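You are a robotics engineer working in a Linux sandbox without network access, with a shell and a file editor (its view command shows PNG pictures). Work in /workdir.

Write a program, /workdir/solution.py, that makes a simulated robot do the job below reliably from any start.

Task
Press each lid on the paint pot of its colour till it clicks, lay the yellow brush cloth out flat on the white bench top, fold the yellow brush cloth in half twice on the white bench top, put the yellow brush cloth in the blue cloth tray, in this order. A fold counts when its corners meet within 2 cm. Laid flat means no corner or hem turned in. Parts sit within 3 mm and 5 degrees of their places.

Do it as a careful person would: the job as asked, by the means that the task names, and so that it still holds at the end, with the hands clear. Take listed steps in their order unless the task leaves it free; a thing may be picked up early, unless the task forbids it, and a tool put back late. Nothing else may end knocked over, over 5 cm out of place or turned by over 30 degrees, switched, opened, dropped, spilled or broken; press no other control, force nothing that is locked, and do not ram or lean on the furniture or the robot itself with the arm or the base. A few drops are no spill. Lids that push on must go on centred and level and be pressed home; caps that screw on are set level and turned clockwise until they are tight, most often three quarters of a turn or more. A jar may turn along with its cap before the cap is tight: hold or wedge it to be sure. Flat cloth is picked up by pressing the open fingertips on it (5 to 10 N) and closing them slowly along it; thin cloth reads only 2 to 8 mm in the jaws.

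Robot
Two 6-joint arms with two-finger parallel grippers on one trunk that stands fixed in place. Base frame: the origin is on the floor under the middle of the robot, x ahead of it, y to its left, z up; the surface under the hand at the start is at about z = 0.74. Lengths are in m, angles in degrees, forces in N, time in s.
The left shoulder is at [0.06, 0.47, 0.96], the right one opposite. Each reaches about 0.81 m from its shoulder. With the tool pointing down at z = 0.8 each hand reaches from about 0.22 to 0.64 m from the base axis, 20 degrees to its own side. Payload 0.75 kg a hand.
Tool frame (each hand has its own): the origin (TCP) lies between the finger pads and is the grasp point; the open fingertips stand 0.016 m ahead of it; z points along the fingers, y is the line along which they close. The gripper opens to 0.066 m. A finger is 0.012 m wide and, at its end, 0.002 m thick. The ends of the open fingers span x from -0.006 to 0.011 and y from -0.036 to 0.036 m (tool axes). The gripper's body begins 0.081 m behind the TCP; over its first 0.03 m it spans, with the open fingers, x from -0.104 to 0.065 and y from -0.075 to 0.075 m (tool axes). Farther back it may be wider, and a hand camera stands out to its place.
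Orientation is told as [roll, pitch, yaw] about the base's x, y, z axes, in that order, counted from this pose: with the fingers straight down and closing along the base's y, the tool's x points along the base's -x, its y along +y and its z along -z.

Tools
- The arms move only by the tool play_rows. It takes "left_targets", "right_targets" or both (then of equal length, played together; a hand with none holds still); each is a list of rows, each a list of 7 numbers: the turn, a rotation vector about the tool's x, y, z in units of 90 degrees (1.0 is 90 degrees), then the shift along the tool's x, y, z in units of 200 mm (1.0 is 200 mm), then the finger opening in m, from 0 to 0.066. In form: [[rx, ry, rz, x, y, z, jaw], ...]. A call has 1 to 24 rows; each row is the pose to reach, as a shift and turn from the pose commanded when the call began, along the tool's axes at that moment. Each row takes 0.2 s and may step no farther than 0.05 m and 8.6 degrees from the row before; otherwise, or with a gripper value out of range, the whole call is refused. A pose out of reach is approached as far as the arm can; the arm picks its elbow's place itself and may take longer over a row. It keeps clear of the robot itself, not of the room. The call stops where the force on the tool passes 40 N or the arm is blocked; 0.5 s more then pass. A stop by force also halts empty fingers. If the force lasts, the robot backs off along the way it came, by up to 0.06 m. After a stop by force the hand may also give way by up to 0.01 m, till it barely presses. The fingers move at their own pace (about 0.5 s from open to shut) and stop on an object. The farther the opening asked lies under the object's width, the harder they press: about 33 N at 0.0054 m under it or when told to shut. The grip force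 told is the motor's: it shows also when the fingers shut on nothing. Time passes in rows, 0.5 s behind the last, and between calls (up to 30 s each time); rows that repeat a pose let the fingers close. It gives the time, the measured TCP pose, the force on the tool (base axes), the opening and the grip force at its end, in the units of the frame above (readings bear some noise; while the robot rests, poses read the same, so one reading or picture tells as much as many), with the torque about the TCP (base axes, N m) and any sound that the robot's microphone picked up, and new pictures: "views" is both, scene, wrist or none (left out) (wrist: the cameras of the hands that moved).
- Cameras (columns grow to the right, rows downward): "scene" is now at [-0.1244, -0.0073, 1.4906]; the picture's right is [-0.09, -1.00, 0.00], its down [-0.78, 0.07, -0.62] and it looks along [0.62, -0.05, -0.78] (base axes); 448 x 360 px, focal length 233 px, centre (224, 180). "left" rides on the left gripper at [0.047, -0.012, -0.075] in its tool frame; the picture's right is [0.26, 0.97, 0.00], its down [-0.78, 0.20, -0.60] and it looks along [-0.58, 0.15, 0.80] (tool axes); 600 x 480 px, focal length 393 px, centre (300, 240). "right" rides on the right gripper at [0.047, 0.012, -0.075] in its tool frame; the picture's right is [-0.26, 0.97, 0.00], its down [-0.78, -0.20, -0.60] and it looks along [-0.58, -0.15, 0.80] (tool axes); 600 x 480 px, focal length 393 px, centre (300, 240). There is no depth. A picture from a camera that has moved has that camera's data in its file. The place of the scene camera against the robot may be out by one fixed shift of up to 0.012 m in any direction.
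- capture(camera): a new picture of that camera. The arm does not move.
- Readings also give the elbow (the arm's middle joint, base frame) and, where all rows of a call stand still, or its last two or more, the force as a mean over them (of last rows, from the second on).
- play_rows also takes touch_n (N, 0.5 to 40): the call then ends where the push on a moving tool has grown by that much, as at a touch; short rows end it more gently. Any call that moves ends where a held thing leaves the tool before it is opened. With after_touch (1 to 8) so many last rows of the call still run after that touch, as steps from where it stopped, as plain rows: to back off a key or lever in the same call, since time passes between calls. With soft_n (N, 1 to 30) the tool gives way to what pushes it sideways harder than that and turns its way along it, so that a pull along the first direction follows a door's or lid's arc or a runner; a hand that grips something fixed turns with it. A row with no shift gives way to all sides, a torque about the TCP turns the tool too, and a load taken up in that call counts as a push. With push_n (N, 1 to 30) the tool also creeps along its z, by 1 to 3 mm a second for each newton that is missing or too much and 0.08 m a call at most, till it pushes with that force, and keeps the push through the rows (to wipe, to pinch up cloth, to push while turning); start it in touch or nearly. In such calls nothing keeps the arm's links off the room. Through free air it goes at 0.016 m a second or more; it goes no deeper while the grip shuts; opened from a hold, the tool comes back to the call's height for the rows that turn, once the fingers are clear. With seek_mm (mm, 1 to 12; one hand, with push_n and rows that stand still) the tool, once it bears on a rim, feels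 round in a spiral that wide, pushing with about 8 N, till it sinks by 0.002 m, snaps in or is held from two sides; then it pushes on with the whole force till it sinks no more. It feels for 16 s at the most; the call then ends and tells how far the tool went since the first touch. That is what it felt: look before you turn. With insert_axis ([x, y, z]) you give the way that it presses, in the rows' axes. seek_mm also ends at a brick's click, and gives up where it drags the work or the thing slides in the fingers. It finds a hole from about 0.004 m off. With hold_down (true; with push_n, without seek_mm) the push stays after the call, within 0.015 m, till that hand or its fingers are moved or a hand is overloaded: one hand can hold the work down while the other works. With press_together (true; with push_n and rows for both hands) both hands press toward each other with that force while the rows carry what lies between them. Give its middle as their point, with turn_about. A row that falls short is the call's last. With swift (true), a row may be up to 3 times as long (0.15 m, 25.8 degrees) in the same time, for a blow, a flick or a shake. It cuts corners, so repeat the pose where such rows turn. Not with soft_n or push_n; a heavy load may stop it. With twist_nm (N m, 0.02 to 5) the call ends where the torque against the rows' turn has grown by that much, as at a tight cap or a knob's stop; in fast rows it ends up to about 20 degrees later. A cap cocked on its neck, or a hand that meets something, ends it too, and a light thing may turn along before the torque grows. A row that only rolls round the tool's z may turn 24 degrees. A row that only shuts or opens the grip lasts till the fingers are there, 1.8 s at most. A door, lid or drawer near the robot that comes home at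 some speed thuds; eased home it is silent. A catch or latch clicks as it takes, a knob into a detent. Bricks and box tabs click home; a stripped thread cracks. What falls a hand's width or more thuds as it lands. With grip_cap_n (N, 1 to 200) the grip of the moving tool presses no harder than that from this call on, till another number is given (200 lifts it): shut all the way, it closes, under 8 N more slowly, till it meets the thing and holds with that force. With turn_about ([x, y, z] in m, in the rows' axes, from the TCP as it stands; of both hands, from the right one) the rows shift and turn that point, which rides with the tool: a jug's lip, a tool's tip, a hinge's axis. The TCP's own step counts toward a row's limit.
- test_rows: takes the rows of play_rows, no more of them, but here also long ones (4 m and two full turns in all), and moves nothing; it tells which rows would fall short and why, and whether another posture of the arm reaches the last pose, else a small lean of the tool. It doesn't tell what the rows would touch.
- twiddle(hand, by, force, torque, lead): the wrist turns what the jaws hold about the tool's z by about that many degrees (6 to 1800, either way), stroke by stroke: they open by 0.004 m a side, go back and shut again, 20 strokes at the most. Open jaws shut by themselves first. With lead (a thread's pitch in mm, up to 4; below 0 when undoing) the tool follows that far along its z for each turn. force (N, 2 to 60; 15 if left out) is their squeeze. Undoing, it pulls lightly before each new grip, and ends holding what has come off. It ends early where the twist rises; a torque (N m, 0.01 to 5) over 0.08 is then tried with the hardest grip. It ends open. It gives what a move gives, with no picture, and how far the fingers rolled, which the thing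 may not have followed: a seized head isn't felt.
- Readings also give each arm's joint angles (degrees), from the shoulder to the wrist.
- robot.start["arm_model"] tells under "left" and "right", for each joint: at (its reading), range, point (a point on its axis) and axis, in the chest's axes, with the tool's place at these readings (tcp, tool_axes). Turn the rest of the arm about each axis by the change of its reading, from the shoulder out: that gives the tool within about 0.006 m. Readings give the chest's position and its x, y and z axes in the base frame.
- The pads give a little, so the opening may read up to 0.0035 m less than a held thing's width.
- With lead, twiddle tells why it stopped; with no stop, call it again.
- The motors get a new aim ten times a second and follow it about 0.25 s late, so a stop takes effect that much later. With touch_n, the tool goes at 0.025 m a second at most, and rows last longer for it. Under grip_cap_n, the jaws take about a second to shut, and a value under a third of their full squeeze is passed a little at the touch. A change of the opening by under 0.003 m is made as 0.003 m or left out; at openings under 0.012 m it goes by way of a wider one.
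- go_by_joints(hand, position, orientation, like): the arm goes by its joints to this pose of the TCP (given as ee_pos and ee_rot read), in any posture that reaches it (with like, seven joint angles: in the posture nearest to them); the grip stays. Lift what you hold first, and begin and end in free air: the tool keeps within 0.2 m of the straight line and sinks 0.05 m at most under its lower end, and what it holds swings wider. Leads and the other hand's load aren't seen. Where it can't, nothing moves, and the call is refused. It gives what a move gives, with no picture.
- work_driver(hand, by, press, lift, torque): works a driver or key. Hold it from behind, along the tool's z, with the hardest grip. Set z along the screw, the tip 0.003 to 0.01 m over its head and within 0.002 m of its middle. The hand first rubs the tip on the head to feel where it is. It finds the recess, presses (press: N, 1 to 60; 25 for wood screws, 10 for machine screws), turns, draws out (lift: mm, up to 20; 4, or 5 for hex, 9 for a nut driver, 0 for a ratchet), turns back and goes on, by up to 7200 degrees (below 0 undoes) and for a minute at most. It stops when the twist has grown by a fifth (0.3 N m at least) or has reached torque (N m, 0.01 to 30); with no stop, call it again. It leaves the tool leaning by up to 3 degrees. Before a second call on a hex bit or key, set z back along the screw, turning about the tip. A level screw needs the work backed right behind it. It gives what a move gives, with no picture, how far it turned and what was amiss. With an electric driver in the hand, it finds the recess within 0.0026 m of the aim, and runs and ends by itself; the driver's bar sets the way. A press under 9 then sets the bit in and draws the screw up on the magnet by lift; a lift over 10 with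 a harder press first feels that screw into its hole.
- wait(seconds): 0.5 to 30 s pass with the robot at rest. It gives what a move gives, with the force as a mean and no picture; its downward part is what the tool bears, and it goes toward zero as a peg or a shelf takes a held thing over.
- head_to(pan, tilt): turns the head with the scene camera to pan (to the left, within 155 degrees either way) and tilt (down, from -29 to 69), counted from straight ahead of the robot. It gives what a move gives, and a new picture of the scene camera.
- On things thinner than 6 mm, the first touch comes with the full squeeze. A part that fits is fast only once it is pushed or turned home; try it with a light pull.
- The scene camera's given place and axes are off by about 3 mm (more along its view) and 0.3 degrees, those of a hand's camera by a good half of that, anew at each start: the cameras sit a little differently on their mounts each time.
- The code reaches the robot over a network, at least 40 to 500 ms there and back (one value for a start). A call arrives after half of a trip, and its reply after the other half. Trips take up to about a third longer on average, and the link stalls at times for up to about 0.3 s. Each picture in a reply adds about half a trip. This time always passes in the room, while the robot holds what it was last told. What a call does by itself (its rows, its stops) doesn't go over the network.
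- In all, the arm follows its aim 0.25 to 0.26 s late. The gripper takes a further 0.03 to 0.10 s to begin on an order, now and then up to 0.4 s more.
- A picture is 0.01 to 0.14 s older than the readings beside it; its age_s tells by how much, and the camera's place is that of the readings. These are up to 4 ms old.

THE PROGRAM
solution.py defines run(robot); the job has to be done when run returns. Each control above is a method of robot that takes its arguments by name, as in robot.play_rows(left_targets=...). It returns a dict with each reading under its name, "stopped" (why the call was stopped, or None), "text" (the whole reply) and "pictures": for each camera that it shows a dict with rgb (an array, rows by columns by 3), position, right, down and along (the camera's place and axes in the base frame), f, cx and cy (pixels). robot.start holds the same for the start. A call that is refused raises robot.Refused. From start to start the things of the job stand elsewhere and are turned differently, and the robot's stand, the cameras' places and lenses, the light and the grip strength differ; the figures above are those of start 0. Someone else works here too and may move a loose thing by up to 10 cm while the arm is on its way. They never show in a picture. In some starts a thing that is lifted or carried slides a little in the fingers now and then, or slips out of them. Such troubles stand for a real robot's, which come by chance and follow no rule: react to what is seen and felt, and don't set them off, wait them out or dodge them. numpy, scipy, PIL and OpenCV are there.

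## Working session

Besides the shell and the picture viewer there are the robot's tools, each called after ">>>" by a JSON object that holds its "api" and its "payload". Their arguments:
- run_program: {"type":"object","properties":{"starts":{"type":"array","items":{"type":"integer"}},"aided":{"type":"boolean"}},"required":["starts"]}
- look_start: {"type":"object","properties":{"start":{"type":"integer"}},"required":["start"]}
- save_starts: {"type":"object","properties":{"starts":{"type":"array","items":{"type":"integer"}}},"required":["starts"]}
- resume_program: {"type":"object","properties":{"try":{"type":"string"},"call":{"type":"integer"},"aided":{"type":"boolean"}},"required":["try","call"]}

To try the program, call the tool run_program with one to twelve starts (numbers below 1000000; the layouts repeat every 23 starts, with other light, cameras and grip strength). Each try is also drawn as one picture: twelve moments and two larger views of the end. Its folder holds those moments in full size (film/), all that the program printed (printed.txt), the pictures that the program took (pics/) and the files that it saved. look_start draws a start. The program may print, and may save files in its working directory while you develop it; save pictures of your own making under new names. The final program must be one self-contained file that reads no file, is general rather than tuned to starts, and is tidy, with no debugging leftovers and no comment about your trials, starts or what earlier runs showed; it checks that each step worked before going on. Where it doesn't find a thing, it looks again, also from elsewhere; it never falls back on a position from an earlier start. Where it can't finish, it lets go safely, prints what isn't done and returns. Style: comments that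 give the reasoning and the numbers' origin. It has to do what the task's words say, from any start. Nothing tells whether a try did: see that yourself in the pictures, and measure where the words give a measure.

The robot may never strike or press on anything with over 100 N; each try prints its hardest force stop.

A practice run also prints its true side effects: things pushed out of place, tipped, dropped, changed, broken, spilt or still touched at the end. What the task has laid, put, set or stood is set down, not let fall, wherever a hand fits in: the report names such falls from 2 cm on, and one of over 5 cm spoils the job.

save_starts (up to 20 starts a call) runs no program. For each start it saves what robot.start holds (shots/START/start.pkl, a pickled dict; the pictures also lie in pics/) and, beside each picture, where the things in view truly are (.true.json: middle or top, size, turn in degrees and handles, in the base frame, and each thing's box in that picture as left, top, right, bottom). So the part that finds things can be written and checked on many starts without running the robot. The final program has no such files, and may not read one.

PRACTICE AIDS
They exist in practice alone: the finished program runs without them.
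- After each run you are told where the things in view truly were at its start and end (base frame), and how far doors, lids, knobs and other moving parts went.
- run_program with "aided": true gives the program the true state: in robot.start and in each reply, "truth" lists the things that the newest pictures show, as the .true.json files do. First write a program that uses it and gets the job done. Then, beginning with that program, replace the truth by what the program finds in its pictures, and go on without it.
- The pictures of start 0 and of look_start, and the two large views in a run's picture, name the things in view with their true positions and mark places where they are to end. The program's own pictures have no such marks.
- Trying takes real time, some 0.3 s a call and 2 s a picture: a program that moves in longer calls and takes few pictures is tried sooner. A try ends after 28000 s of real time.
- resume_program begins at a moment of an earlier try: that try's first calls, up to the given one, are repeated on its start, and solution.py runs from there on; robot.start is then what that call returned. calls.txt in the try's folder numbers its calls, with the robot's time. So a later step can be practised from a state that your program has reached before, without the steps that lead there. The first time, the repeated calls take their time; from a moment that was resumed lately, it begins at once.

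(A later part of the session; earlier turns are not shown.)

```bash
cd /workdir; cat src/00_head.py src/10_arm.py
```

```text
"""Lids on the paint pots; brush cloth spread, folded twice and put in its tray."""
import itertools

import cv2
import numpy as np
from scipy import ndimage
from scipy.optimize import least_squares, linear_sum_assignment

BENCH_Z = 0.74    # height of the bench top, from the robot's description
TIP = 0.016       # the fingertips stand this far ahead of the TCP
OPEN = 0.066      # widest opening of the jaws
UP = np.array([0.0, 0.0, 1.0])
FINGERS_DOWN = np.diag([-1.0, 1.0, -1.0])   # tool axes at roll = pitch = yaw = 0


class Setback(Exception):
    """An attempt at a step has failed; the message says why."""


# ---------------------------------------------------------------- geometry

def norm(v):
    return np.linalg.norm(v, axis=-1)


def unit(v):
    v = np.asarray(v, float)
    return v / np.maximum(norm(v), 1e-12)[..., None]


def turn(vector):
    """Rotation matrix of a rotation vector (radians)."""
    return cv2.Rodrigues(np.asarray(vector, float))[0]


def turn_vector(matrix):
    """Rotation vector of a matrix; unlike OpenCV's it is exact for tiny angles too."""
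    skew = (matrix - matrix.T)[[2, 0, 1], [1, 2, 0]] / 2
    sine, cosine = norm(skew), (np.trace(matrix) - 1) / 2
    if cosine < -0.99:
        return cv2.Rodrigues(matrix)[0].ravel()
    return skew if sine < 1e-9 else skew * np.arctan2(sine, cosine) / sine


def heading(degrees):
    """Level unit vector at this angle from the base's x."""
    return np.array([np.cos(np.radians(degrees)), np.sin(np.radians(degrees)), 0.0])


def bearing(v):
    return float(np.degrees(np.arctan2(v[1], v[0])))


def wrap(degrees, period=360):
    return (degrees + period / 2) % period - period / 2


def at_height(point, z):
    return np.array([point[0], point[1], z])


def tool_axes(yaw=0.0, tilt=0.0, toward=0.0):
    """Fingers down, closing across the bearing `yaw` (the way the hand's camera
    looks), then leaned by `tilt` so that they point out to the bearing `toward`."""
    return turn(np.radians(tilt) * heading(toward - 90)) @ turn(np.radians(yaw) * UP) @ FINGERS_DOWN


def lean_and_yaw(axes):
    """Split tool axes into the level rotation vector that leans the fingers, and the yaw."""
    across = np.cross(-UP, axes[:, 2])
    lean = unit(across) * np.arctan2(norm(across), -axes[2, 2])
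    return lean, bearing(-(turn(-lean) @ axes)[:, 0])


def axes_from_reading(angles):
    roll, pitch, yaw = np.radians(angles)
    return turn([0, 0, yaw]) @ turn([0, pitch, 0]) @ turn([roll, 0, 0]) @ FINGERS_DOWN


def reading_from_axes(axes):
    m = axes @ FINGERS_DOWN
    return np.degrees([np.arctan2(m[2, 1], m[2, 2]), -np.arcsin(m[2, 0]), np.arctan2(m[1, 0], m[0, 0])])


def blur(image, sigma):
    return cv2.GaussianBlur(image, (0, 0), sigma)


def disc(radius):
    size = 2 * int(round(radius)) + 1
    return cv2.getStructuringElement(cv2.MORPH_ELLIPSE, (size, size))


def grow(mask, radius):
    return cv2.dilate(mask.astype(np.uint8), disc(radius)) > 0


def shrink(mask, radius):
    return cv2.erode(mask.astype(np.uint8), disc(radius)) > 0


class Grid:
    """A plan of the bench: rows run along x, columns along y, `step` metres apart."""

    def __init__(self, x0, x1, y0, y1, step):
        self.origin, self.step = np.array([x0, y0]), step
        self.shape = (int((x1 - x0) / step), int((y1 - y0) / step))

    def cells(self, points):
        """(column, row) of points."""
        return ((np.asarray(points)[..., :2] - self.origin) / self.step)[..., ::-1]

    def points(self, cells, z=BENCH_Z):
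        xy = np.asarray(cells, float)[..., ::-1] * self.step + self.origin
        return np.concatenate([xy, np.full(xy.shape[:-1] + (1,), z)], -1)

    def everywhere(self, z=BENCH_Z):
        return self.points(np.indices(self.shape)[::-1].transpose(1, 2, 0), z)

    def read(self, image, points, outside=0.0):
        cells = self.cells(points)
        return ndimage.map_coordinates(np.asarray(image, np.float32), [cells[..., 1], cells[..., 0]],
                                       order=1, cval=outside)


def once(method):
    """Keep what a method without arguments returns."""
    def kept(self):
        known = self.__dict__.setdefault("known", {})
        if method not in known:
            known[method] = method(self)
        return known[method]
    return kept


class Picture:
    """A picture with its camera's place and axes (right, down, along) in the base frame."""

    def __init__(self, data, arm=None):
        self.rgb = np.asarray(data["rgb"])
        self.focal = data["f"]
        self.centre = np.array([data["cx"], data["cy"]]) - 0.5
        self.told = (np.array(data["position"], float), np.array([data["right"], data["down"], data["along"]]).T)
        self.position, self.axes = self.told
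        self.arm = arm
        if arm is not None:
            self.joints, self.width = arm.q.copy(), arm.width
            self.correct(arm.error)

    def correct(self, error):
        """Move a hand camera from where it was read to where it is, given the arm's errors."""
        read_tcp, read_axes = self.arm.forward(self.joints)
        self.tip, self.tool = self.arm.true_pose(self.joints, error)
        self.position = self.tip + self.tool @ (read_axes.T @ (self.told[0] - read_tcp) + error[11:14] - TIP * UP)
        self.axes = self.tool @ turn(error[14:17]) @ read_axes.T @ self.told[1]

    def pixels(self, points):
        local = (points - self.position) @ self.axes
        return local[..., :2] / np.maximum(local[..., 2:], 1e-3) * self.focal + self.centre

    def rays(self, pixels):
        flat = (np.asarray(pixels, float) - self.centre) / self.focal
        return np.concatenate([flat, np.ones(flat.shape[:-1] + (1,))], -1) @ self.axes.T

    def on_level(self, pixels, z=BENCH_Z):
        """Where the rays through these pixels meet the height z."""
        rays = self.rays(pixels)
        return self.position + rays * (z - self.position[2]) / np.minimum(rays[..., 2:], -1e-3)

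    def from_above(self, image, grid, z=BENCH_Z):
        """`image` (of this picture's size) as a plan of the level z; 0 where it shows nothing."""
        pixels = self.pixels(grid.everywhere(z)).astype(np.float32)
        return cv2.remap(np.asarray(image, np.float32), pixels.clip(-9, 9999), None, cv2.INTER_LINEAR)

    @once
    def smooth(self):
        return blur(self.rgb.astype(np.float32), 0.7)

    @once
    def hidden(self):
        """1 where the hand's own fingers are in the way."""
        return np.zeros(self.rgb.shape[:2], np.float32) if self.arm is None else self.arm.fingers.astype(np.float32)

    @once
    def balanced(self):
        """Colours as shares of the bench's white, which takes out exposure and colour cast.
        The bench fills the brightest part of every picture that is used."""
        image = self.rgb.astype(np.float32)
        least = blur(image, 1.5).min(2)
        low, high = np.percentile(least, [80, 97])
        return image / image[(least >= low) & (least <= high)].mean(0).clip(1)

    def tinted(self):
        """Colours freed of the camera's cast alone; this also serves where no bench is in view."""
        if self.arm is None:
            return self.balanced()
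        return self.rgb.astype(np.float32) / self.arm.white


# ---------------------------------------------------------------- the arms

JOINTS = [0, 1, 3, 4, 5, 6]   # of the seven that are listed, the third doesn't move
UPPER_ARM, FOREARM, HAND = 0.306, 0.3, 0.2   # lengths from arm_model; the hand's is wrist to TCP
# Corners of the gripper's body from the fingertips, in tool axes, as described.
BODY = np.array([[x, y, -0.081 - TIP] for x in (-0.104, 0.065) for y in (-0.075, 0.075)])
# The hand as balls (x, y, z from the fingertips in tool axes, radius), taken from pictures of it:
# fingers, their rail, the camera, the box opposite, and the wrist.
BALLS = np.array([[0, 0, -0.035, 0.028], [0.003, 0, -0.07, 0.04], [0, -0.055, -0.105, 0.028], [0, 0.055, -0.105, 0.028],
                  [0.052, 0, -0.1, 0.018], [-0.085, 0, -0.135, 0.033], [-0.01, 0, -0.13, 0.04], [0, 0, -0.18, 0.035],
                  [0, 0, -0.225, 0.04]])
ROBOT_FRONT, ROBOT_FRONT_TOP = 0.185, 0.94   # test_rows keeps those corners ahead of this x, up to this z
# How the soft joints answer, measured as command minus reading on the resting arm:
STIFFNESS = np.array([43.0, 265.0, 227.0, 10.0, 37.0, 10.4])   # N m per radian
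FRICTION = np.radians([0.24, 0.65, 0.44, 0.0, 0.08, 0.3])      # lag behind the last movement
SAG = np.radians([0.0, 2.36, 1.7, 0.0, 6.0, 0.0])              # per metre of the hand's lever
# Spread of the errors in the readings: six joint zeros, shift (3) and lean (2) of the
# arm's foot, shift (3) and turn (3) of the camera on its mount. They follow the
# description: tool 2 to 6 degrees and some mm off, cameras about 2 mm and 0.2 degrees.
ERROR_SPREAD = np.r_[np.radians([1.5, 0.7, 0.9, 4, 3, 4]), 0.005, 0.005, 0.003, np.radians([0.3, 0.3]),
                     [0.0015] * 3, np.radians([0.2] * 3)]


def balls(position, axes):
    return position + BALLS[:, :3] @ axes.T


def gap(first, second):
    """The room between two hands at these poses."""
    return (norm(balls(*first)[:, None] - balls(*second)) - BALLS[:, 3] - BALLS[:, 3:]).min()


class Arm:
    """One arm's kinematics and state. Joint vectors are motor readings in radians;
    poses are true ones, of the point between the fingertips, unless they come from forward()."""

    def __init__(self, side, start):
        model, chest = start["arm_model"][side], np.array(start["chest position"])
        self.side = side
        self.sign = 1 if side == "left" else -1
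        self.at = np.radians(model["at"])[JOINTS]
        self.limits = np.radians(model["range"])[JOINTS]
        self.joint_axes = unit(np.array(model["axis"])[JOINTS])
        self.joint_points = np.array(model["point"])[JOINTS] + chest
        self.tcp = np.array(model["tcp"]) + chest
        self.tool = turn(turn_vector(np.array(model["tool_axes"]).T @ FINGERS_DOWN)) @ FINGERS_DOWN
        self.shoulder = self.joint_points[1]
        self.error = np.zeros(len(ERROR_SPREAD))
        self.read(start)
        self.aim = self.q.copy()             # joints that the arm is meant to stand at
        self.command = self.forward(self.q)  # the pose that the next rows count from
        self.jaw = OPEN                      # opening asked for
        self.push = np.zeros(3)              # force that the tool is meant to press with
        self.white = self.fingers = None     # its camera's white, and the pixels of the open fingers

    def chain(self, q):
        """Each joint's axis and point, and the tool's pose, at joint angles q."""
        rotation, shift, axes, points = np.eye(3), np.zeros(3), [], []
        for axis, point, angle in zip(self.joint_axes, self.joint_points, q - self.at):
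            axes.append(rotation @ axis)
            points.append(rotation @ point + shift)
            step = turn(axes[-1] * angle)
            rotation, shift = step @ rotation, step @ (shift - points[-1]) + points[-1]
        return np.array(axes), np.array(points), rotation @ self.tcp + shift, rotation @ self.tool

    def forward(self, q):
        return self.chain(q)[2:]

    def inverse(self, position, axes, q):
        """Joints near q that give this pose (Newton's method), or None."""
        for _ in range(25):
            joint_axes, points, tcp, tool = self.chain(q)
            miss = np.r_[position - tcp, turn_vector(axes @ tool.T)]
            if norm(miss) < 1e-5:
                return q
            jacobian = np.hstack([np.cross(joint_axes, tcp - points), joint_axes]).T
            step = np.linalg.solve(jacobian.T @ jacobian + 1e-7 * np.eye(6), jacobian.T @ miss)
            q = q + step * min(1.0, 0.6 / max(abs(step)))
        return None

    def true_pose(self, q, error=None):
        error = self.error if error is None else error
        position, axes = self.forward(q + error[:6])
        lean = turn([error[9], error[10], 0])
        return self.shoulder + error[6:9] + lean @ (position + TIP * axes[:, 2] - self.shoulder), lean @ axes

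    def joints_for(self, position, axes, near=None):
        """Readings at which the tool truly has this pose, or None if it is out of reach."""
        lean = turn([self.error[9], self.error[10], 0])
        position = self.shoulder + lean.T @ (position - self.shoulder - self.error[6:9])
        axes = lean.T @ axes
        position = position - TIP * axes[:, 2]
        wrist = position - HAND * axes[:, 2] - self.shoulder
        if norm(wrist) > UPPER_ARM + FOREARM - 0.004:
            return None
        if near is None:
            way = self.sign * bearing(wrist)
            near = np.radians([-way, 20, 80, 0, 70, wrap(self.sign * bearing(axes[:, 1]) - self.sign * 90 - way)])
        q = self.inverse(position, axes, near + self.error[:6])
        if q is None:
            return None
        q = q - self.error[:6]
        room = np.radians(2)   # left for the sag and friction allowances
        return q if np.all((q > self.limits[:, 0] + room) & (q < self.limits[:, 1] - room)) else None

    def reaches(self, position, fingers):
        """Whether the tips can be at `position` with the fingers along these directions, short of a
        straight elbow, with the upper arm within 77 degrees of upright (its stop is at 81) and the
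        wrist bent by less than 115 (its stop is at 126)."""
        wrist = position - (HAND + TIP) * fingers - self.shoulder - self.error[6:9]
        span = norm(wrist)
        bend = np.arccos(np.clip((UPPER_ARM ** 2 + span ** 2 - FOREARM ** 2) / (2 * UPPER_ARM * span), -1, 1))
        slope = np.arctan2(norm(wrist[..., :2]), wrist[..., 2])
        along = (unit(wrist[..., :2]) * fingers[..., :2]).sum(-1) * np.sin(slope + bend) + fingers[..., 2] * np.cos(slope + bend)
        return (span < 0.595) & (slope - bend < np.radians(77)) & (along > np.cos(np.radians(115)))

    def can(self, position, axes):
        """Whether the hand can take this pose, with its body clear of the robot's own and the
        wrist's roll short of its stops."""
        body = position + BODY @ axes.T
        clear = np.all((body[:, 0] > ROBOT_FRONT) | (body[:, 2] > ROBOT_FRONT_TOP))
        rolled = abs(wrap(lean_and_yaw(axes)[1] - self.outward(position)))
        return bool(clear and rolled < 150 and self.reaches(position, axes[:, 2])
                    and self.joints_for(position, axes) is not None)

    def leaned_to_reach(self, position, axes):
        """`axes` leaned outward by the least that brings `position` within reach, or None."""
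        pivot, fingers = heading(self.outward(position) - 90), axes[:, 2]
        angles = np.radians(np.arange(0, 90, 0.5))[:, None]
        leaned = (fingers * np.cos(angles) + np.cross(pivot, fingers) * np.sin(angles)
                  + pivot * (pivot @ fingers) * (1 - np.cos(angles)))
        fine = self.reaches(position, leaned)
        return turn(pivot * angles[fine.argmax()]) @ axes if fine.any() else None

    def command_for(self, q, moving=0.0, push=np.zeros(3)):
        """The pose to ask for so that the soft joints end up at q, pressing with `push`."""
        axes, points, tcp, tool = self.chain(q)
        weight = np.cross(tcp - 0.14 * tool[:, 2] - points, -UP)
        pressing = np.cross(tcp + TIP * tool[:, 2] - points, push)
        return self.forward(q - SAG * (axes * weight).sum(1) + FRICTION * moving
                            + (axes * pressing).sum(1) / STIFFNESS)

    def as_numbers(self, position, axes, jaw, push, before=None):
        """Position (3), lean (3), yaw, jaw and push (3) in one vector that can be interpolated.
        The yaw is kept within half a turn of the arm's own bearing, as the wrist's roll is."""
        numbers = np.zeros(11) if before is None else before.copy()
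        for part, value in ((slice(0, 3), position), (7, jaw), (slice(8, 11), push)):
            if value is not None:
                numbers[part] = value
        if axes is not None:
            numbers[3:6], yaw = lean_and_yaw(axes)
            numbers[6] = np.radians(self.outward(numbers) + wrap(yaw - self.outward(numbers)))
        return numbers

    def read(self, reply):
        key = self.side + "_"
        # The pose is told more finely than the joints are.
        told = np.radians(reply[key + "joint angles"])[JOINTS]
        fine = self.inverse(np.array(reply[key + "ee_pos"]), axes_from_reading(reply[key + "ee_rot"]), told)
        self.q = fine if fine is not None and max(abs(fine - told)) < 0.05 else told
        self.width = reply[key + "width"]
        self.force = np.array(reply.get(key + "mean force", reply[key + "force"]))

    @property
    def position(self):
        return self.true_pose(self.q)[0]

    @property
    def axes(self):
        return self.true_pose(self.q)[1]

    @property
    def aimed(self):
        return self.true_pose(self.aim)

    def outward(self, point):
        """Bearing of a point as seen from the shoulder."""
        return bearing(np.asarray(point)[:2] - self.shoulder[:2])


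class Way:
    """A waypoint; what is left out stays as it was."""

    def __init__(self, position=None, axes=None, jaw=None, push=None):
        self.position, self.axes, self.jaw, self.push = position, axes, jaw, push


class Rig:
    """The robot, moved and read in true base coordinates."""

    def __init__(self, robot):
        self.robot = robot
        self.left, self.right = self.arms = [Arm(side, robot.start) for side in ("left", "right")]
        self.reply = robot.start
        self.heard = ""

    def other(self, arm):
        return self.right if arm is self.left else self.left

    def take(self, reply):
        self.reply = reply
        self.heard += str(reply.get("heard", ""))
        for arm in self.arms:
            arm.read(reply)
        return reply

    def wait(self, seconds=0.5):
        self.take(self.robot.wait(seconds=seconds))

    def look(self, arm=None):
        """A picture from this arm's camera, or from the scene camera."""
        name = arm.side if arm else "scene"
        return Picture(self.robot.capture(camera=name)["pictures"][name], arm)

    def swing(self, arm, position, axes):
        """Go by the joints, through free air. This also tells exactly what is commanded."""
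        position = np.asarray(position, float)
        axes = arm.leaned_to_reach(position, axes)
        q = None if axes is None else arm.joints_for(position, axes)
        if q is None:
            raise Setback("a pose is out of reach")
        command = arm.command_for(q)
        like = np.zeros(7)
        like[JOINTS] = np.degrees(q)
        try:
            self.take(self.robot.go_by_joints(hand=arm.side, position=command[0].tolist(),
                                              orientation=reading_from_axes(command[1]).tolist(), like=like.tolist()))
        except self.robot.Refused as refusal:
            raise Setback(str(refusal)) from refusal
        arm.aim, arm.command, arm.push = q, command, np.zeros(3)

    def move(self, ways, speed=0.15, **options):
        """Lead one or both arms ({arm: [Way, ...]}) along straight lines, in step with each
        other; a hand leans outward where it must to reach."""
        rows = {arm: [] for arm in ways}
        joints = {arm: arm.aim for arm in ways}
        moving = {arm: np.zeros(6) for arm in ways}
        state = {arm: arm.as_numbers(*arm.aimed, arm.jaw, arm.push) for arm in ways}
        for leg in zip(*ways.values()):
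            goal = {arm: arm.as_numbers(way.position, way.axes, way.jaw, way.push, state[arm])
                    for arm, way in zip(ways, leg)}
            change = np.abs([goal[arm] - state[arm] for arm in ways])
            # A row lasts 0.2 s. It turns by 6 degrees and adds 3 N at most; in slow moves the
            # jaws go 6 mm a row.
            count = int(np.ceil(max(norm(change[:, :3]).max() / (0.2 * speed), norm(change[:, 3:7]).max() / 0.105,
                                    change[:, 7].max() / 0.006 * (speed < 0.1), change[:, 8:].max() / 3, 0.5)))
            for arm in ways:
                for now in np.linspace(state[arm], goal[arm], count + 1)[1:]:
                    axes = arm.leaned_to_reach(now[:3], turn(now[3:6]) @ turn(now[6] * UP) @ FINGERS_DOWN)
                    q = None if axes is None else arm.joints_for(now[:3], axes, joints[arm])
                    if q is None:
                        raise Setback("a pose is out of reach")
                    # Friction turns round within about 0.15 degrees of a joint's movement.
                    moving[arm] = np.clip(moving[arm] + (q - joints[arm]) / np.radians(0.15), -1, 1)
                    joints[arm] = q
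                    rows[arm].append((arm.command_for(q, moving[arm], now[8:]), now[7], q, now[8:]))
            state = goal
        # Let the arm catch up, then drop the friction allowance, or it would creep on.
        for arm, played in rows.items():
            _, jaw, q, push = played[-1]
            played += [played[-1], (arm.command_for(q, 0.0, push), jaw, q, push)]
        self.play(rows, **options)

    def play(self, rows, **options):
        """Play rows of (commanded pose, jaw, aimed joints, push), 24 to a call."""
        rows = self.within_limits(rows, 3 if options.get("swift") else 1)
        for first in range(0, len(next(iter(rows.values()))), 24):
            part = {arm: played[first:first + 24] for arm, played in rows.items()}
            targets = {}
            for arm, played in part.items():
                origin, frame = arm.command
                targets[arm.side + "_targets"] = [
                    [*(turn_vector(frame.T @ axes) / (np.pi / 2)).tolist(),
                     *(frame.T @ (position - origin) / 0.2).tolist(), float(np.clip(jaw, 0, OPEN))]
                    for (position, axes), jaw, _, _ in played]
            reply = self.take(self.robot.play_rows(**targets, **options))
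            if reply["stopped"] or "out of reach" in reply["text"]:
                for arm in part:
                    arm.aim, arm.command, arm.push = arm.q.copy(), arm.forward(arm.q), np.zeros(3)
                raise Setback(reply["stopped"] or "an arm couldn't follow its path")
            for arm, played in part.items():
                arm.command, arm.jaw, arm.aim, arm.push = played[-1]

    @staticmethod
    def within_limits(rows, factor):
        """Split rows that would step farther than the 0.05 m and 8.6 degrees allowed."""
        out = {arm: [] for arm in rows}
        before = {arm: arm.command for arm in rows}
        for step in zip(*rows.values()):
            change = {arm: (row[0][0] - before[arm][0], turn_vector(before[arm][1].T @ row[0][1]))
                      for arm, row in zip(rows, step)}
            count = int(max(max(norm(shift) / 0.049, np.degrees(norm(twist)) / 8.4)
                            for shift, twist in change.values()) / factor) + 1
            for arm, row in zip(rows, step):
                (position, axes), (shift, twist) = before[arm], change[arm]
                out[arm] += [((position + shift * k / count, axes @ turn(twist * k / count)), *row[1:])
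                             for k in range(1, count + 1)]
                before[arm] = row[0]
        return out

    def go(self, arm, position=None, axes=None, jaw=None, push=None, **options):
        self.move({arm: [Way(position, axes, jaw, push)]}, **options)

    def shift(self, arm, vector, **options):
        self.go(arm, arm.aimed[0] + np.asarray(vector), **options)

    def rise(self, arm, height, **options):
        if arm.aimed[0][2] < height - 0.001:
            self.go(arm, at_height(arm.aimed[0], height), **options)

    def travel(self, arm, position, axes, height, jaw=None, speed=0.15):
        """Up to `height` at least, across, and down to `position`."""
        start = arm.aimed[0]
        self.move({arm: [Way(at_height(start, max(height, start[2]))),
                                Way(at_height(position, max(height, position[2])), axes, jaw), Way(position)]}, speed)

    def settle(self, *arms, within=0.001):
        """Nudge joints that friction has left short of their aim."""
        for _ in range(3):
            if all(norm(arm.position - arm.aimed[0]) < within for arm in arms):
                return
            rows = {}
            for arm in arms:
                moving = np.clip((arm.aim - arm.q) / np.radians(0.12), -1.15, 1.15)
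                rows[arm] = [(arm.command_for(arm.aim, share * moving), arm.jaw, arm.aim, np.zeros(3))
                             for share in (1, 1, 1, 0)]
            self.play(rows)
```

```bash
cd /workdir; cat src/20_calib.py src/50_see.py src/60_unfold.py
```

```text
# ---------------------------------------------------------------- self-calibration
# The readings are some degrees off, too much for a lid or a level pinch. But the errors
# are fixed during a start, and the bench's grain and paint marks show well. So each hand
# looks at the bench from several poses, and the errors are those that make all the
# pictures agree on where each patch of it lies.

GRAIN_GRID = Grid(0.25, 0.98, -0.75, 0.6, 0.0015)
PATCH = 16   # half width of a matched patch, in cells
# For the left hand, mirrored for the right: fingertips, the way the camera looks, outward lean.
# They spread every joint's angle and stay 6 cm above all that lies on the bench.
CALIBRATION_POSES = [((0.38, 0.22, 1.00), -10, 0), ((0.54, 0.34, 0.94), -75, 0), ((0.58, 0.17, 0.96), -125, 25),
                     ((0.50, 0.10, 0.91), -15, 25), ((0.36, 0.06, 1.02), 15, 5), ((0.48, 0.00, 0.95), 60, 20),
                     ((0.56, 0.12, 0.93), 85, 25), ((0.46, 0.16, 0.90), 10, 0)]


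def grain(picture):
    """The bench's fine texture seen from above, and where it can be trusted."""
    colours = blur(picture.balanced(), 1.5)
    plain = (colours.min(2) > 0.4) & (colours.min(2) > 0.8 * colours.max(2))
    # Small coloured spots are paint marks and welcome; anything larger stands on the bench.
    plain = ~grow(shrink(~plain, 3), 10)
    seen = picture.from_above(plain, GRAIN_GRID) > 0.99
    height = picture.position[2] - BENCH_Z
    seen &= norm((GRAIN_GRID.everywhere() - picture.position)[..., :2]) < 2.2 * height
    weight = seen.astype(np.float32)
    light = picture.from_above(blur(np.log(picture.rgb.astype(np.float32) + 5).mean(2), 0.7), GRAIN_GRID) * weight
    fine, coarse = (blur(light, sigma) / blur(weight, sigma).clip(1e-3) for sigma in (0.7, 3))
    return np.tanh((fine - coarse) / 0.02) * weight, shrink(seen, PATCH)


def matching_patches(first, second, reach):
    """Cells of patches in one grain plan and of the same patches in another."""
    (a, a_ok), (b, b_ok) = first, second
    edge = PATCH + reach
    rows, columns = np.nonzero((a_ok & b_ok)[edge:-edge:PATCH, edge:-edge:PATCH])
    found = []
    for v, u in zip(rows * PATCH + edge, columns * PATCH + edge):
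        score = cv2.matchTemplate(b[v - edge:v + edge + 1, u - edge:u + edge + 1],
                                  a[v - PATCH:v + PATCH + 1, u - PATCH:u + PATCH + 1], cv2.TM_CCOEFF_NORMED)
        j, i = np.unravel_index(score.argmax(), score.shape)
        if score[j, i] > 0.45 and 0 < i < 2 * reach and 0 < j < 2 * reach:
            du, dv = (0.5 * (s[0] - s[2]) / min(s[0] - 2 * s[1] + s[2], -1e-6)
                      for s in (score[j, i - 1:i + 2], score[j - 1:j + 2, i]))
            found.append((u, v, u + i - reach + du, v + j - reach + dv))
    if len(found) < 8:
        return None
    found = np.array(found)
    # Two views of a plane differ by a homography; what doesn't follow it is a false match.
    agree = cv2.findHomography(found[:, :2], found[:, 2:], cv2.RANSAC, 1.5)[1]
    if agree is None or agree.sum() < 8:
        return None
    found = found[agree.ravel() > 0]
    return found[::max(1, len(found) // 20)]


def fit_errors(arms, pictures):
    """Set the arms' errors from these pictures. Returns how far (m) the fingertips may
    still be off, judged by the fit's own covariance."""
    count = len(ERROR_SPREAD)

    def apply(scaled):
        for arm, values in zip(arms, scaled.reshape(-1, count)):
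            arm.error = values * ERROR_SPREAD
        for picture in pictures:
            picture.correct(picture.arm.error)

    def misses(scaled):
        apply(scaled)
        gaps = [(a.on_level(in_a) - b.on_level(in_b))[:, :2].ravel() for a, b, in_a, in_b in matches]
        return np.concatenate(gaps + [[]]) / 0.001

    scaled = np.concatenate([arm.error / ERROR_SPREAD for arm in arms])
    information = np.eye(len(scaled))
    # Search 45 mm around at first (7 degrees at 0.35 m), less as the errors shrink.
    for reach in (30, 20, 10, 4):
        plans = [grain(picture) for picture in pictures]
        matches = []
        for (a, plan_a), (b, plan_b) in itertools.combinations(zip(pictures, plans), 2):
            found = matching_patches(plan_a, plan_b, reach)
            if found is not None:
                matches.append((a, b, a.pixels(GRAIN_GRID.points(found[:, :2])),
                                b.pixels(GRAIN_GRID.points(found[:, 2:]))))
        for tolerance in (20, 10, 5, 2, 1, 1) if reach > 10 else (3, 1, 1):
            miss = misses(scaled)
            slopes = np.array([misses(scaled + 1e-3 * step) - miss for step in np.eye(len(scaled))]).T / 1e-3
            weight = 1 / (1 + (miss / tolerance) ** 2)
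            information = slopes.T @ (slopes * weight[:, None]) + np.eye(len(scaled))
            scaled = scaled - np.linalg.solve(information, slopes.T @ (weight * miss) + scaled)
        apply(scaled)
    spread = np.sqrt(np.diag(np.linalg.inv(information))).reshape(-1, count) * ERROR_SPREAD
    return 0.2 * spread[:, 3:5].max()   # the wrist's two leaning joints, over the hand's 0.2 m


def learn_camera(arm, pictures):
    """The fingers are what stays dark in all pictures; white is the bench where it isn't burnt out."""
    arm.fingers = grow(np.percentile([picture.balanced().max(2) for picture in pictures], 75, axis=0) < 0.5, 5)
    pixels = np.concatenate([picture.rgb[::4, ::4].reshape(-1, 3) for picture in pictures]).astype(np.float32)
    pixels = pixels[(pixels.min(1) > 110) & (pixels.max(1) < 250)]
    arm.white = 255 * np.median(pixels / pixels.max(1, keepdims=True), axis=0)


def park(rig, arm):
    """Take an empty hand up and back to its own side, out of the way of the other and of the cameras."""
    rig.rise(arm, 0.9)
    rig.swing(arm, [0.32, 0.42 * arm.sign, 1.02], tool_axes())


def calibrate(rig):
    pictures = []
    for arm in rig.arms:
        rig.swing(arm, [0.32, 0.42 * arm.sign, 1.02], tool_axes())
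    # If the bench shows too little (glare), look again from poses a little to the side.
    for aside in (0.0, 0.03, -0.03):
        for arm in rig.arms:
            for (x, y, z), yaw, tilt in CALIBRATION_POSES:
                position = np.array([x - abs(aside), arm.sign * (y + aside), z])
                axes = tool_axes(arm.sign * (yaw + 400 * aside), tilt, arm.outward(position))
                try:
                    rig.swing(arm, position, axes)
                except Setback:
                    continue
                rig.wait()
                pictures.append(rig.look(arm))
            park(rig, arm)
        if fit_errors(rig.arms, pictures) < 0.0015:
            for arm in rig.arms:
                learn_camera(arm, [picture for picture in pictures if picture.arm is arm])
            return pictures
    raise Setback("the hand cameras don't show enough of the bench to tell where the hands are")


# ---------------------------------------------------------------- seeing the cloth and the room for it

PLAN = Grid(0.16, 0.86, -0.8, 0.6, 0.002)
CLOTH_LEVEL = BENCH_Z + 0.002
CAMERA = np.array([0.047, 0.0, -0.075 - TIP])   # a hand camera from the fingertips, in tool axes


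def yellowness(colours):
    """0.5 to 0.6 on the cloth, 0.3 on its sheen, 0.1 to 0.27 on wood, 0 on the bench."""
    return (colours[..., :2].min(-1) - colours[..., 2]) / (colours.max(-1) + 0.03)


def blueness(colours):
    return (colours[..., 2] - colours[..., 0]) / (colours.max(-1) + 0.08)


def largest(mask):
    labels, count = ndimage.label(mask)
    return labels == 1 + np.bincount(labels.ravel())[1:].argmax() if count else mask


def cloth_pixels(picture):
    """Where a picture shows cloth, and where the black robot hides what is behind.
    Red's lead over blue is 0.3 to 0.75 of it on the cloth, and about 0.2 on wood. Green lies
    0.66 to 1 of the way from blue to red on the cloth, 0.6 on wood and 0.5 on cork."""
    red, green, blue = blur(picture.tinted(), 1.0).transpose(2, 0, 1)
    hue = (green - blue) / np.maximum(red - blue, 0.01)
    cloth = (red - blue > 0.28 * (red + 0.05)) & (hue > 0.63) & (hue < 1.2) & (picture.hidden() < 0.5)
    cloth = shrink(grow(shrink(cloth, 1), 3), 2)
    dark = np.maximum(np.maximum(red, green), blue) < 0.2
    return cloth, (picture.hidden() > 0.5) | (grow(shrink(dark, 3), 6) & ~cloth)


def cloth_plan(pictures, level=CLOTH_LEVEL):
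    """On the plan: where all the pictures that see a place show cloth, and what they see."""
    cloth, seen = np.ones(PLAN.shape, bool), np.zeros(PLAN.shape, bool)
    for picture in pictures:
        yellow, hidden = cloth_pixels(picture)
        shows = picture.from_above(~hidden, PLAN, level) > 0.99
        cloth &= ~shows | (picture.from_above(yellow, PLAN, level) > 0.5)
        seen |= shows
    return cloth & seen, seen


def spots(mask):
    return PLAN.points(np.argwhere(mask)[:, ::-1])


def tip_of(points, direction):
    """The end of these points in a direction, and the way from there into the cloth."""
    reach = points @ direction
    tip = points[reach > reach.max() - 0.002].mean(0)
    return tip, unit(points[norm(points - tip) < 0.05].mean(0) - tip)


def vote(pictures, test, level, skip_cloth=True):
    """On the plan at this level, the share of the pictures in which test(colours) holds."""
    yes, seen = 0.0, 0.0
    for picture in pictures:
        cloth, hidden = cloth_pixels(picture)
        shows = picture.from_above(~hidden & ~grow(cloth, 4), PLAN, level) > 0.99
        shows &= unit(PLAN.everywhere(level) - picture.position)[..., 2] < -0.45
        yes = yes + shows * picture.from_above(test(blur(picture.balanced(), 1.0)), PLAN, level)
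        seen = seen + shows
    return yes / np.maximum(seen, 1)


def box_round(mask):
    """Corners (x, y, z) of the smallest rectangle round the largest patch; None if that is small."""
    patch = largest(grow(shrink(mask, 4), 4))
    if patch.sum() * PLAN.step ** 2 < 0.005:
        return None
    return PLAN.points(cv2.boxPoints(cv2.minAreaRect(np.argwhere(patch)[:, ::-1].astype(np.float32))))


def filled(corners):
    cells = np.round(PLAN.cells(corners)).astype(np.int32)
    return cv2.fillPoly(np.zeros(PLAN.shape, np.uint8), [cells], 1) > 0


# ---------------------------------------------------------------- taking hold of the cloth

LONG, SHORT = 0.40, 0.30   # the cloth's sides
TAIL_LEVEL = 0.89          # a level hand at this height clears the pots
HANG = np.array([0.45, -0.03, 1.35])   # both hands reach under this, and the cloth hangs free
OVER_ALL = 0.83
HANDS_APART = 0.025


def facing(arm, point, lean=0.0, aside=0.0):
    """Tool axes with fingers and camera turned outward, toward `point`."""
    way = arm.outward(point) + aside
    return tool_axes(way, lean, way)


def on_bench(point, axes, level=BENCH_Z):
    """Fingertip position at which the lowest edge of the leaning fingertips touches `point`."""
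    edge = np.interp(-axes[2, 0], [-0.1, 0.1], [-0.006, 0.011])
    return at_height(point, level + 0.001) - edge * axes[:, 0]


def grips(arm, point, yaws):
    """The poses for pinching at `point`, the most upright first. The hand leans only about
    its closing line, so that both fingertips touch."""
    for lean, yaw in itertools.product((0, 5, 10, -10, 15, -15, 20, -20, 25, 30, 35, 40, 45), yaws):
        axes = tool_axes(yaw, lean, yaw)
        if arm.can(on_bench(point, axes), axes):
            yield on_bench(point, axes), axes


def viewpoint(position, axes):
    """From this pose the place of a grip shows above the fingertips."""
    return position - 0.15 * axes[:, 2] + 0.05 * axes[:, 0], axes


def free_grip(rig, arm, point):
    """A pose for pinching at `point` that can be come at without touching the other hand."""
    other = rig.other(arm).aimed
    for position, axes in grips(arm, point, arm.outward(point) + np.array([0, 20, -20, 40, -40, 60, -60, 90, -90])):
        way = [(position + up * UP, axes) for up in (0, 0.05, 0.1)] + [viewpoint(position, axes)]
        if min(gap(pose, other) for pose in way) > HANDS_APART + 0.01:
            return position, axes
    raise Setback("the cloth is out of reach")


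def holding(arm):
    """Shut on nothing the jaws read 0; one layer reads 1.1 mm or more."""
    return arm.jaw == 0 and arm.width > 0.0005


def still_held(*arms):
    if not all(map(holding, arms)):
        raise Setback("the cloth isn't in the fingers")


def pinch(rig, holds, opening, force=7.0):
    """Press the open fingertips on the cloth and shut them slowly; holds is {arm: (position, axes)}."""
    for arm, (position, axes) in holds.items():
        rig.travel(arm, position + 0.02 * UP, axes, OVER_ALL, opening)
    rig.settle(*holds)
    for _ in range(3):
        rig.move({arm: [Way(position), Way(push=-force * UP)] for arm, (position, _) in holds.items()}, speed=0.04)
        try:
            rig.move({arm: [Way(jaw=0.0)] for arm in holds}, speed=0.04)
            break
        except Setback:   # cloth that gives way between the jaws is at times reported as lost
            for arm in holds:
                arm.jaw = arm.width
    rig.move({arm: [Way(push=0 * UP), Way(position + 0.012 * UP)] for arm, (position, _) in holds.items()}, speed=0.05)


def lowest_ray(picture):
    """The ray to the lowest point of the hanging cloth, or None if that is hidden."""
    pixels = np.argwhere(largest(cloth_pixels(picture)[0]))[:, ::-1]
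    if len(pixels) < 300:
        return None
    rays = unit(picture.rays(pixels))
    lowest = rays[:, 2] < rays[:, 2].min() + 0.004
    u, v = pixels[lowest].mean(0).round().astype(int)
    if grow(np.pad(picture.hidden(), 1, constant_values=1), 5)[v + 1, u + 1]:
        return None
    return unit(rays[lowest].mean(0))


def sight_tail(rig, arm, tail, aside):
    """The line from this hand's camera to the cloth's lowest point, which is expected at `tail`."""
    aside *= -arm.sign
    rig.swing(arm, tail - 0.19 * heading(arm.outward(tail) + aside), facing(arm, tail, 68, aside))
    rig.wait()
    picture = rig.look(arm)
    ray = lowest_ray(picture)
    return [] if ray is None else [(picture.position, ray)]


def meeting_point(lines, top):
    """Where the lines of sight meet; if they don't tell, straight under `top`."""
    if not lines:
        raise Setback("the hanging cloth isn't seen")
    across = [np.eye(3) - np.outer(ray, ray) for _, ray in lines] + [0.002 * np.diag([1, 1, 0])]
    through = [origin for origin, _ in lines] + [top]
    return np.linalg.solve(sum(across), sum(a @ p for a, p in zip(across, through)))


def hang(rig, arm, height):
    position = at_height(HANG, height)
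    rig.go(arm, position, facing(arm, position), speed=0.2)


def take_tail(rig, holder):
    """With the other hand, grip the lowest point of the cloth that hangs from `holder`.
    Returns how far that is from the holder's fingertips."""
    arm = rig.other(holder)
    tail = meeting_point(sight_tail(rig, arm, at_height(HANG, TAIL_LEVEL + 0.025), 0), holder.position)
    hang(rig, holder, min(HANG[2], holder.position[2] + TAIL_LEVEL - tail[2]))
    tail[2] = TAIL_LEVEL
    tail = meeting_point(sight_tail(rig, arm, tail, 30) + sight_tail(rig, arm, tail, 0), holder.position)
    way = heading(arm.outward(tail))
    grip = tail + 0.018 * UP + 0.015 * way
    rig.move({arm: [Way(grip - 0.12 * way, facing(arm, tail, 85), OPEN), Way(grip)]}, speed=0.1)
    rig.move({arm: [Way(jaw=0.02)]})
    rig.go(arm, jaw=0.0, speed=0.05)
    return norm(tail - holder.position)


def hold_diagonal(rig, holder):
    """From a hold anywhere on the cloth to two opposite corners: the lowest point of a hanging
    cloth is a corner, and the lowest under a corner is the opposite one. Returns their distance."""
    at_corner = False
    rig.rise(holder, 1.0)
    hang(rig, holder, HANG[2] - 0.07)
    for _ in range(7):
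        still_held(holder)
        arm, length = rig.other(holder), take_tail(rig, holder)
        if not holding(arm):
            rig.go(arm, arm.aimed[0] - 0.12 * heading(arm.outward(HANG)), jaw=OPEN)
            continue
        beside = arm.aimed[0] + [0, holder.sign * min(0.27, 0.7 * length), 0.06]
        rig.go(holder, beside, facing(holder, beside), speed=0.2)
        if at_corner and length > LONG:
            # The wrist has to bend the other way now, which it can only by its joints.
            upright = arm.aimed[0] + [0, 0, 0.12]
            rig.swing(arm, upright, facing(arm, upright, 20))
            return length
        rig.go(holder, jaw=OPEN)
        park(rig, holder)
        holder, at_corner = arm, True
        rig.swing(holder, HANG, facing(holder, HANG, 60))
    raise Setback("no two opposite corners were found")


def corner_hold(rig, arm, tip, inward, inset=0.036):
    """Look at the corner near `tip` from close by; returns the pose for pinching it."""
    rig.travel(arm, *viewpoint(*free_grip(rig, arm, tip + inset * inward)), OVER_ALL, OPEN)
    points = spots(cloth_plan([rig.look(arm)])[0])
    points = points[norm(points - tip) < 0.07]
    if len(points) < 100:
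        raise Setback("a corner isn't where it was")
    tip, inward = tip_of(points, -inward)
    return free_grip(rig, arm, tip + inset * inward)


def abreast(rig, yaw, *stations, **options):
    """Lead the hands side by side through stations of (middle, distance apart along y),
    each turned by `yaw` toward the other."""
    rig.move({arm: [Way(np.array(middle) + [0, arm.sign * apart / 2, 0], tool_axes(-arm.sign * yaw))
                    for middle, apart in stations] for arm in rig.arms}, **options)


def hold_short_side(rig, length, lane):
    """From the diagonal to the two ends of a short side. The other two corners hang from the
    stretched diagonal as flaps; each shares a short side with the hand that is nearer to it."""
    slack, taut = (([0.4, lane, 1.06], length - give) for give in (0.2, -0.02))
    abreast(rig, 70, taut)
    abreast(rig, 70, slack, taut, slack, taut, speed=0.7, swift=True)   # shakes the flaps out
    abreast(rig, 70, ([0.25, lane, 1.01], length), ([0.47, lane, 0.84], length - 0.01))
    still_held(*rig.arms)
    tip, inward = tip_of(spots(largest(cloth_plan([rig.look()])[0])), heading(170))
    arm = max(rig.arms, key=lambda arm: norm(arm.position - tip))
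    keeper = rig.other(arm)
    rig.move({arm: [Way(jaw=OPEN), Way(arm.aimed[0] + 0.08 * UP)], keeper: [Way(), Way(axes=tool_axes(-keeper.sign * 20))]})
    for _ in range(3):
        pinch(rig, {arm: corner_hold(rig, arm, tip, inward)}, 0.044)
        if holding(arm):
            break
    still_held(*rig.arms)
```

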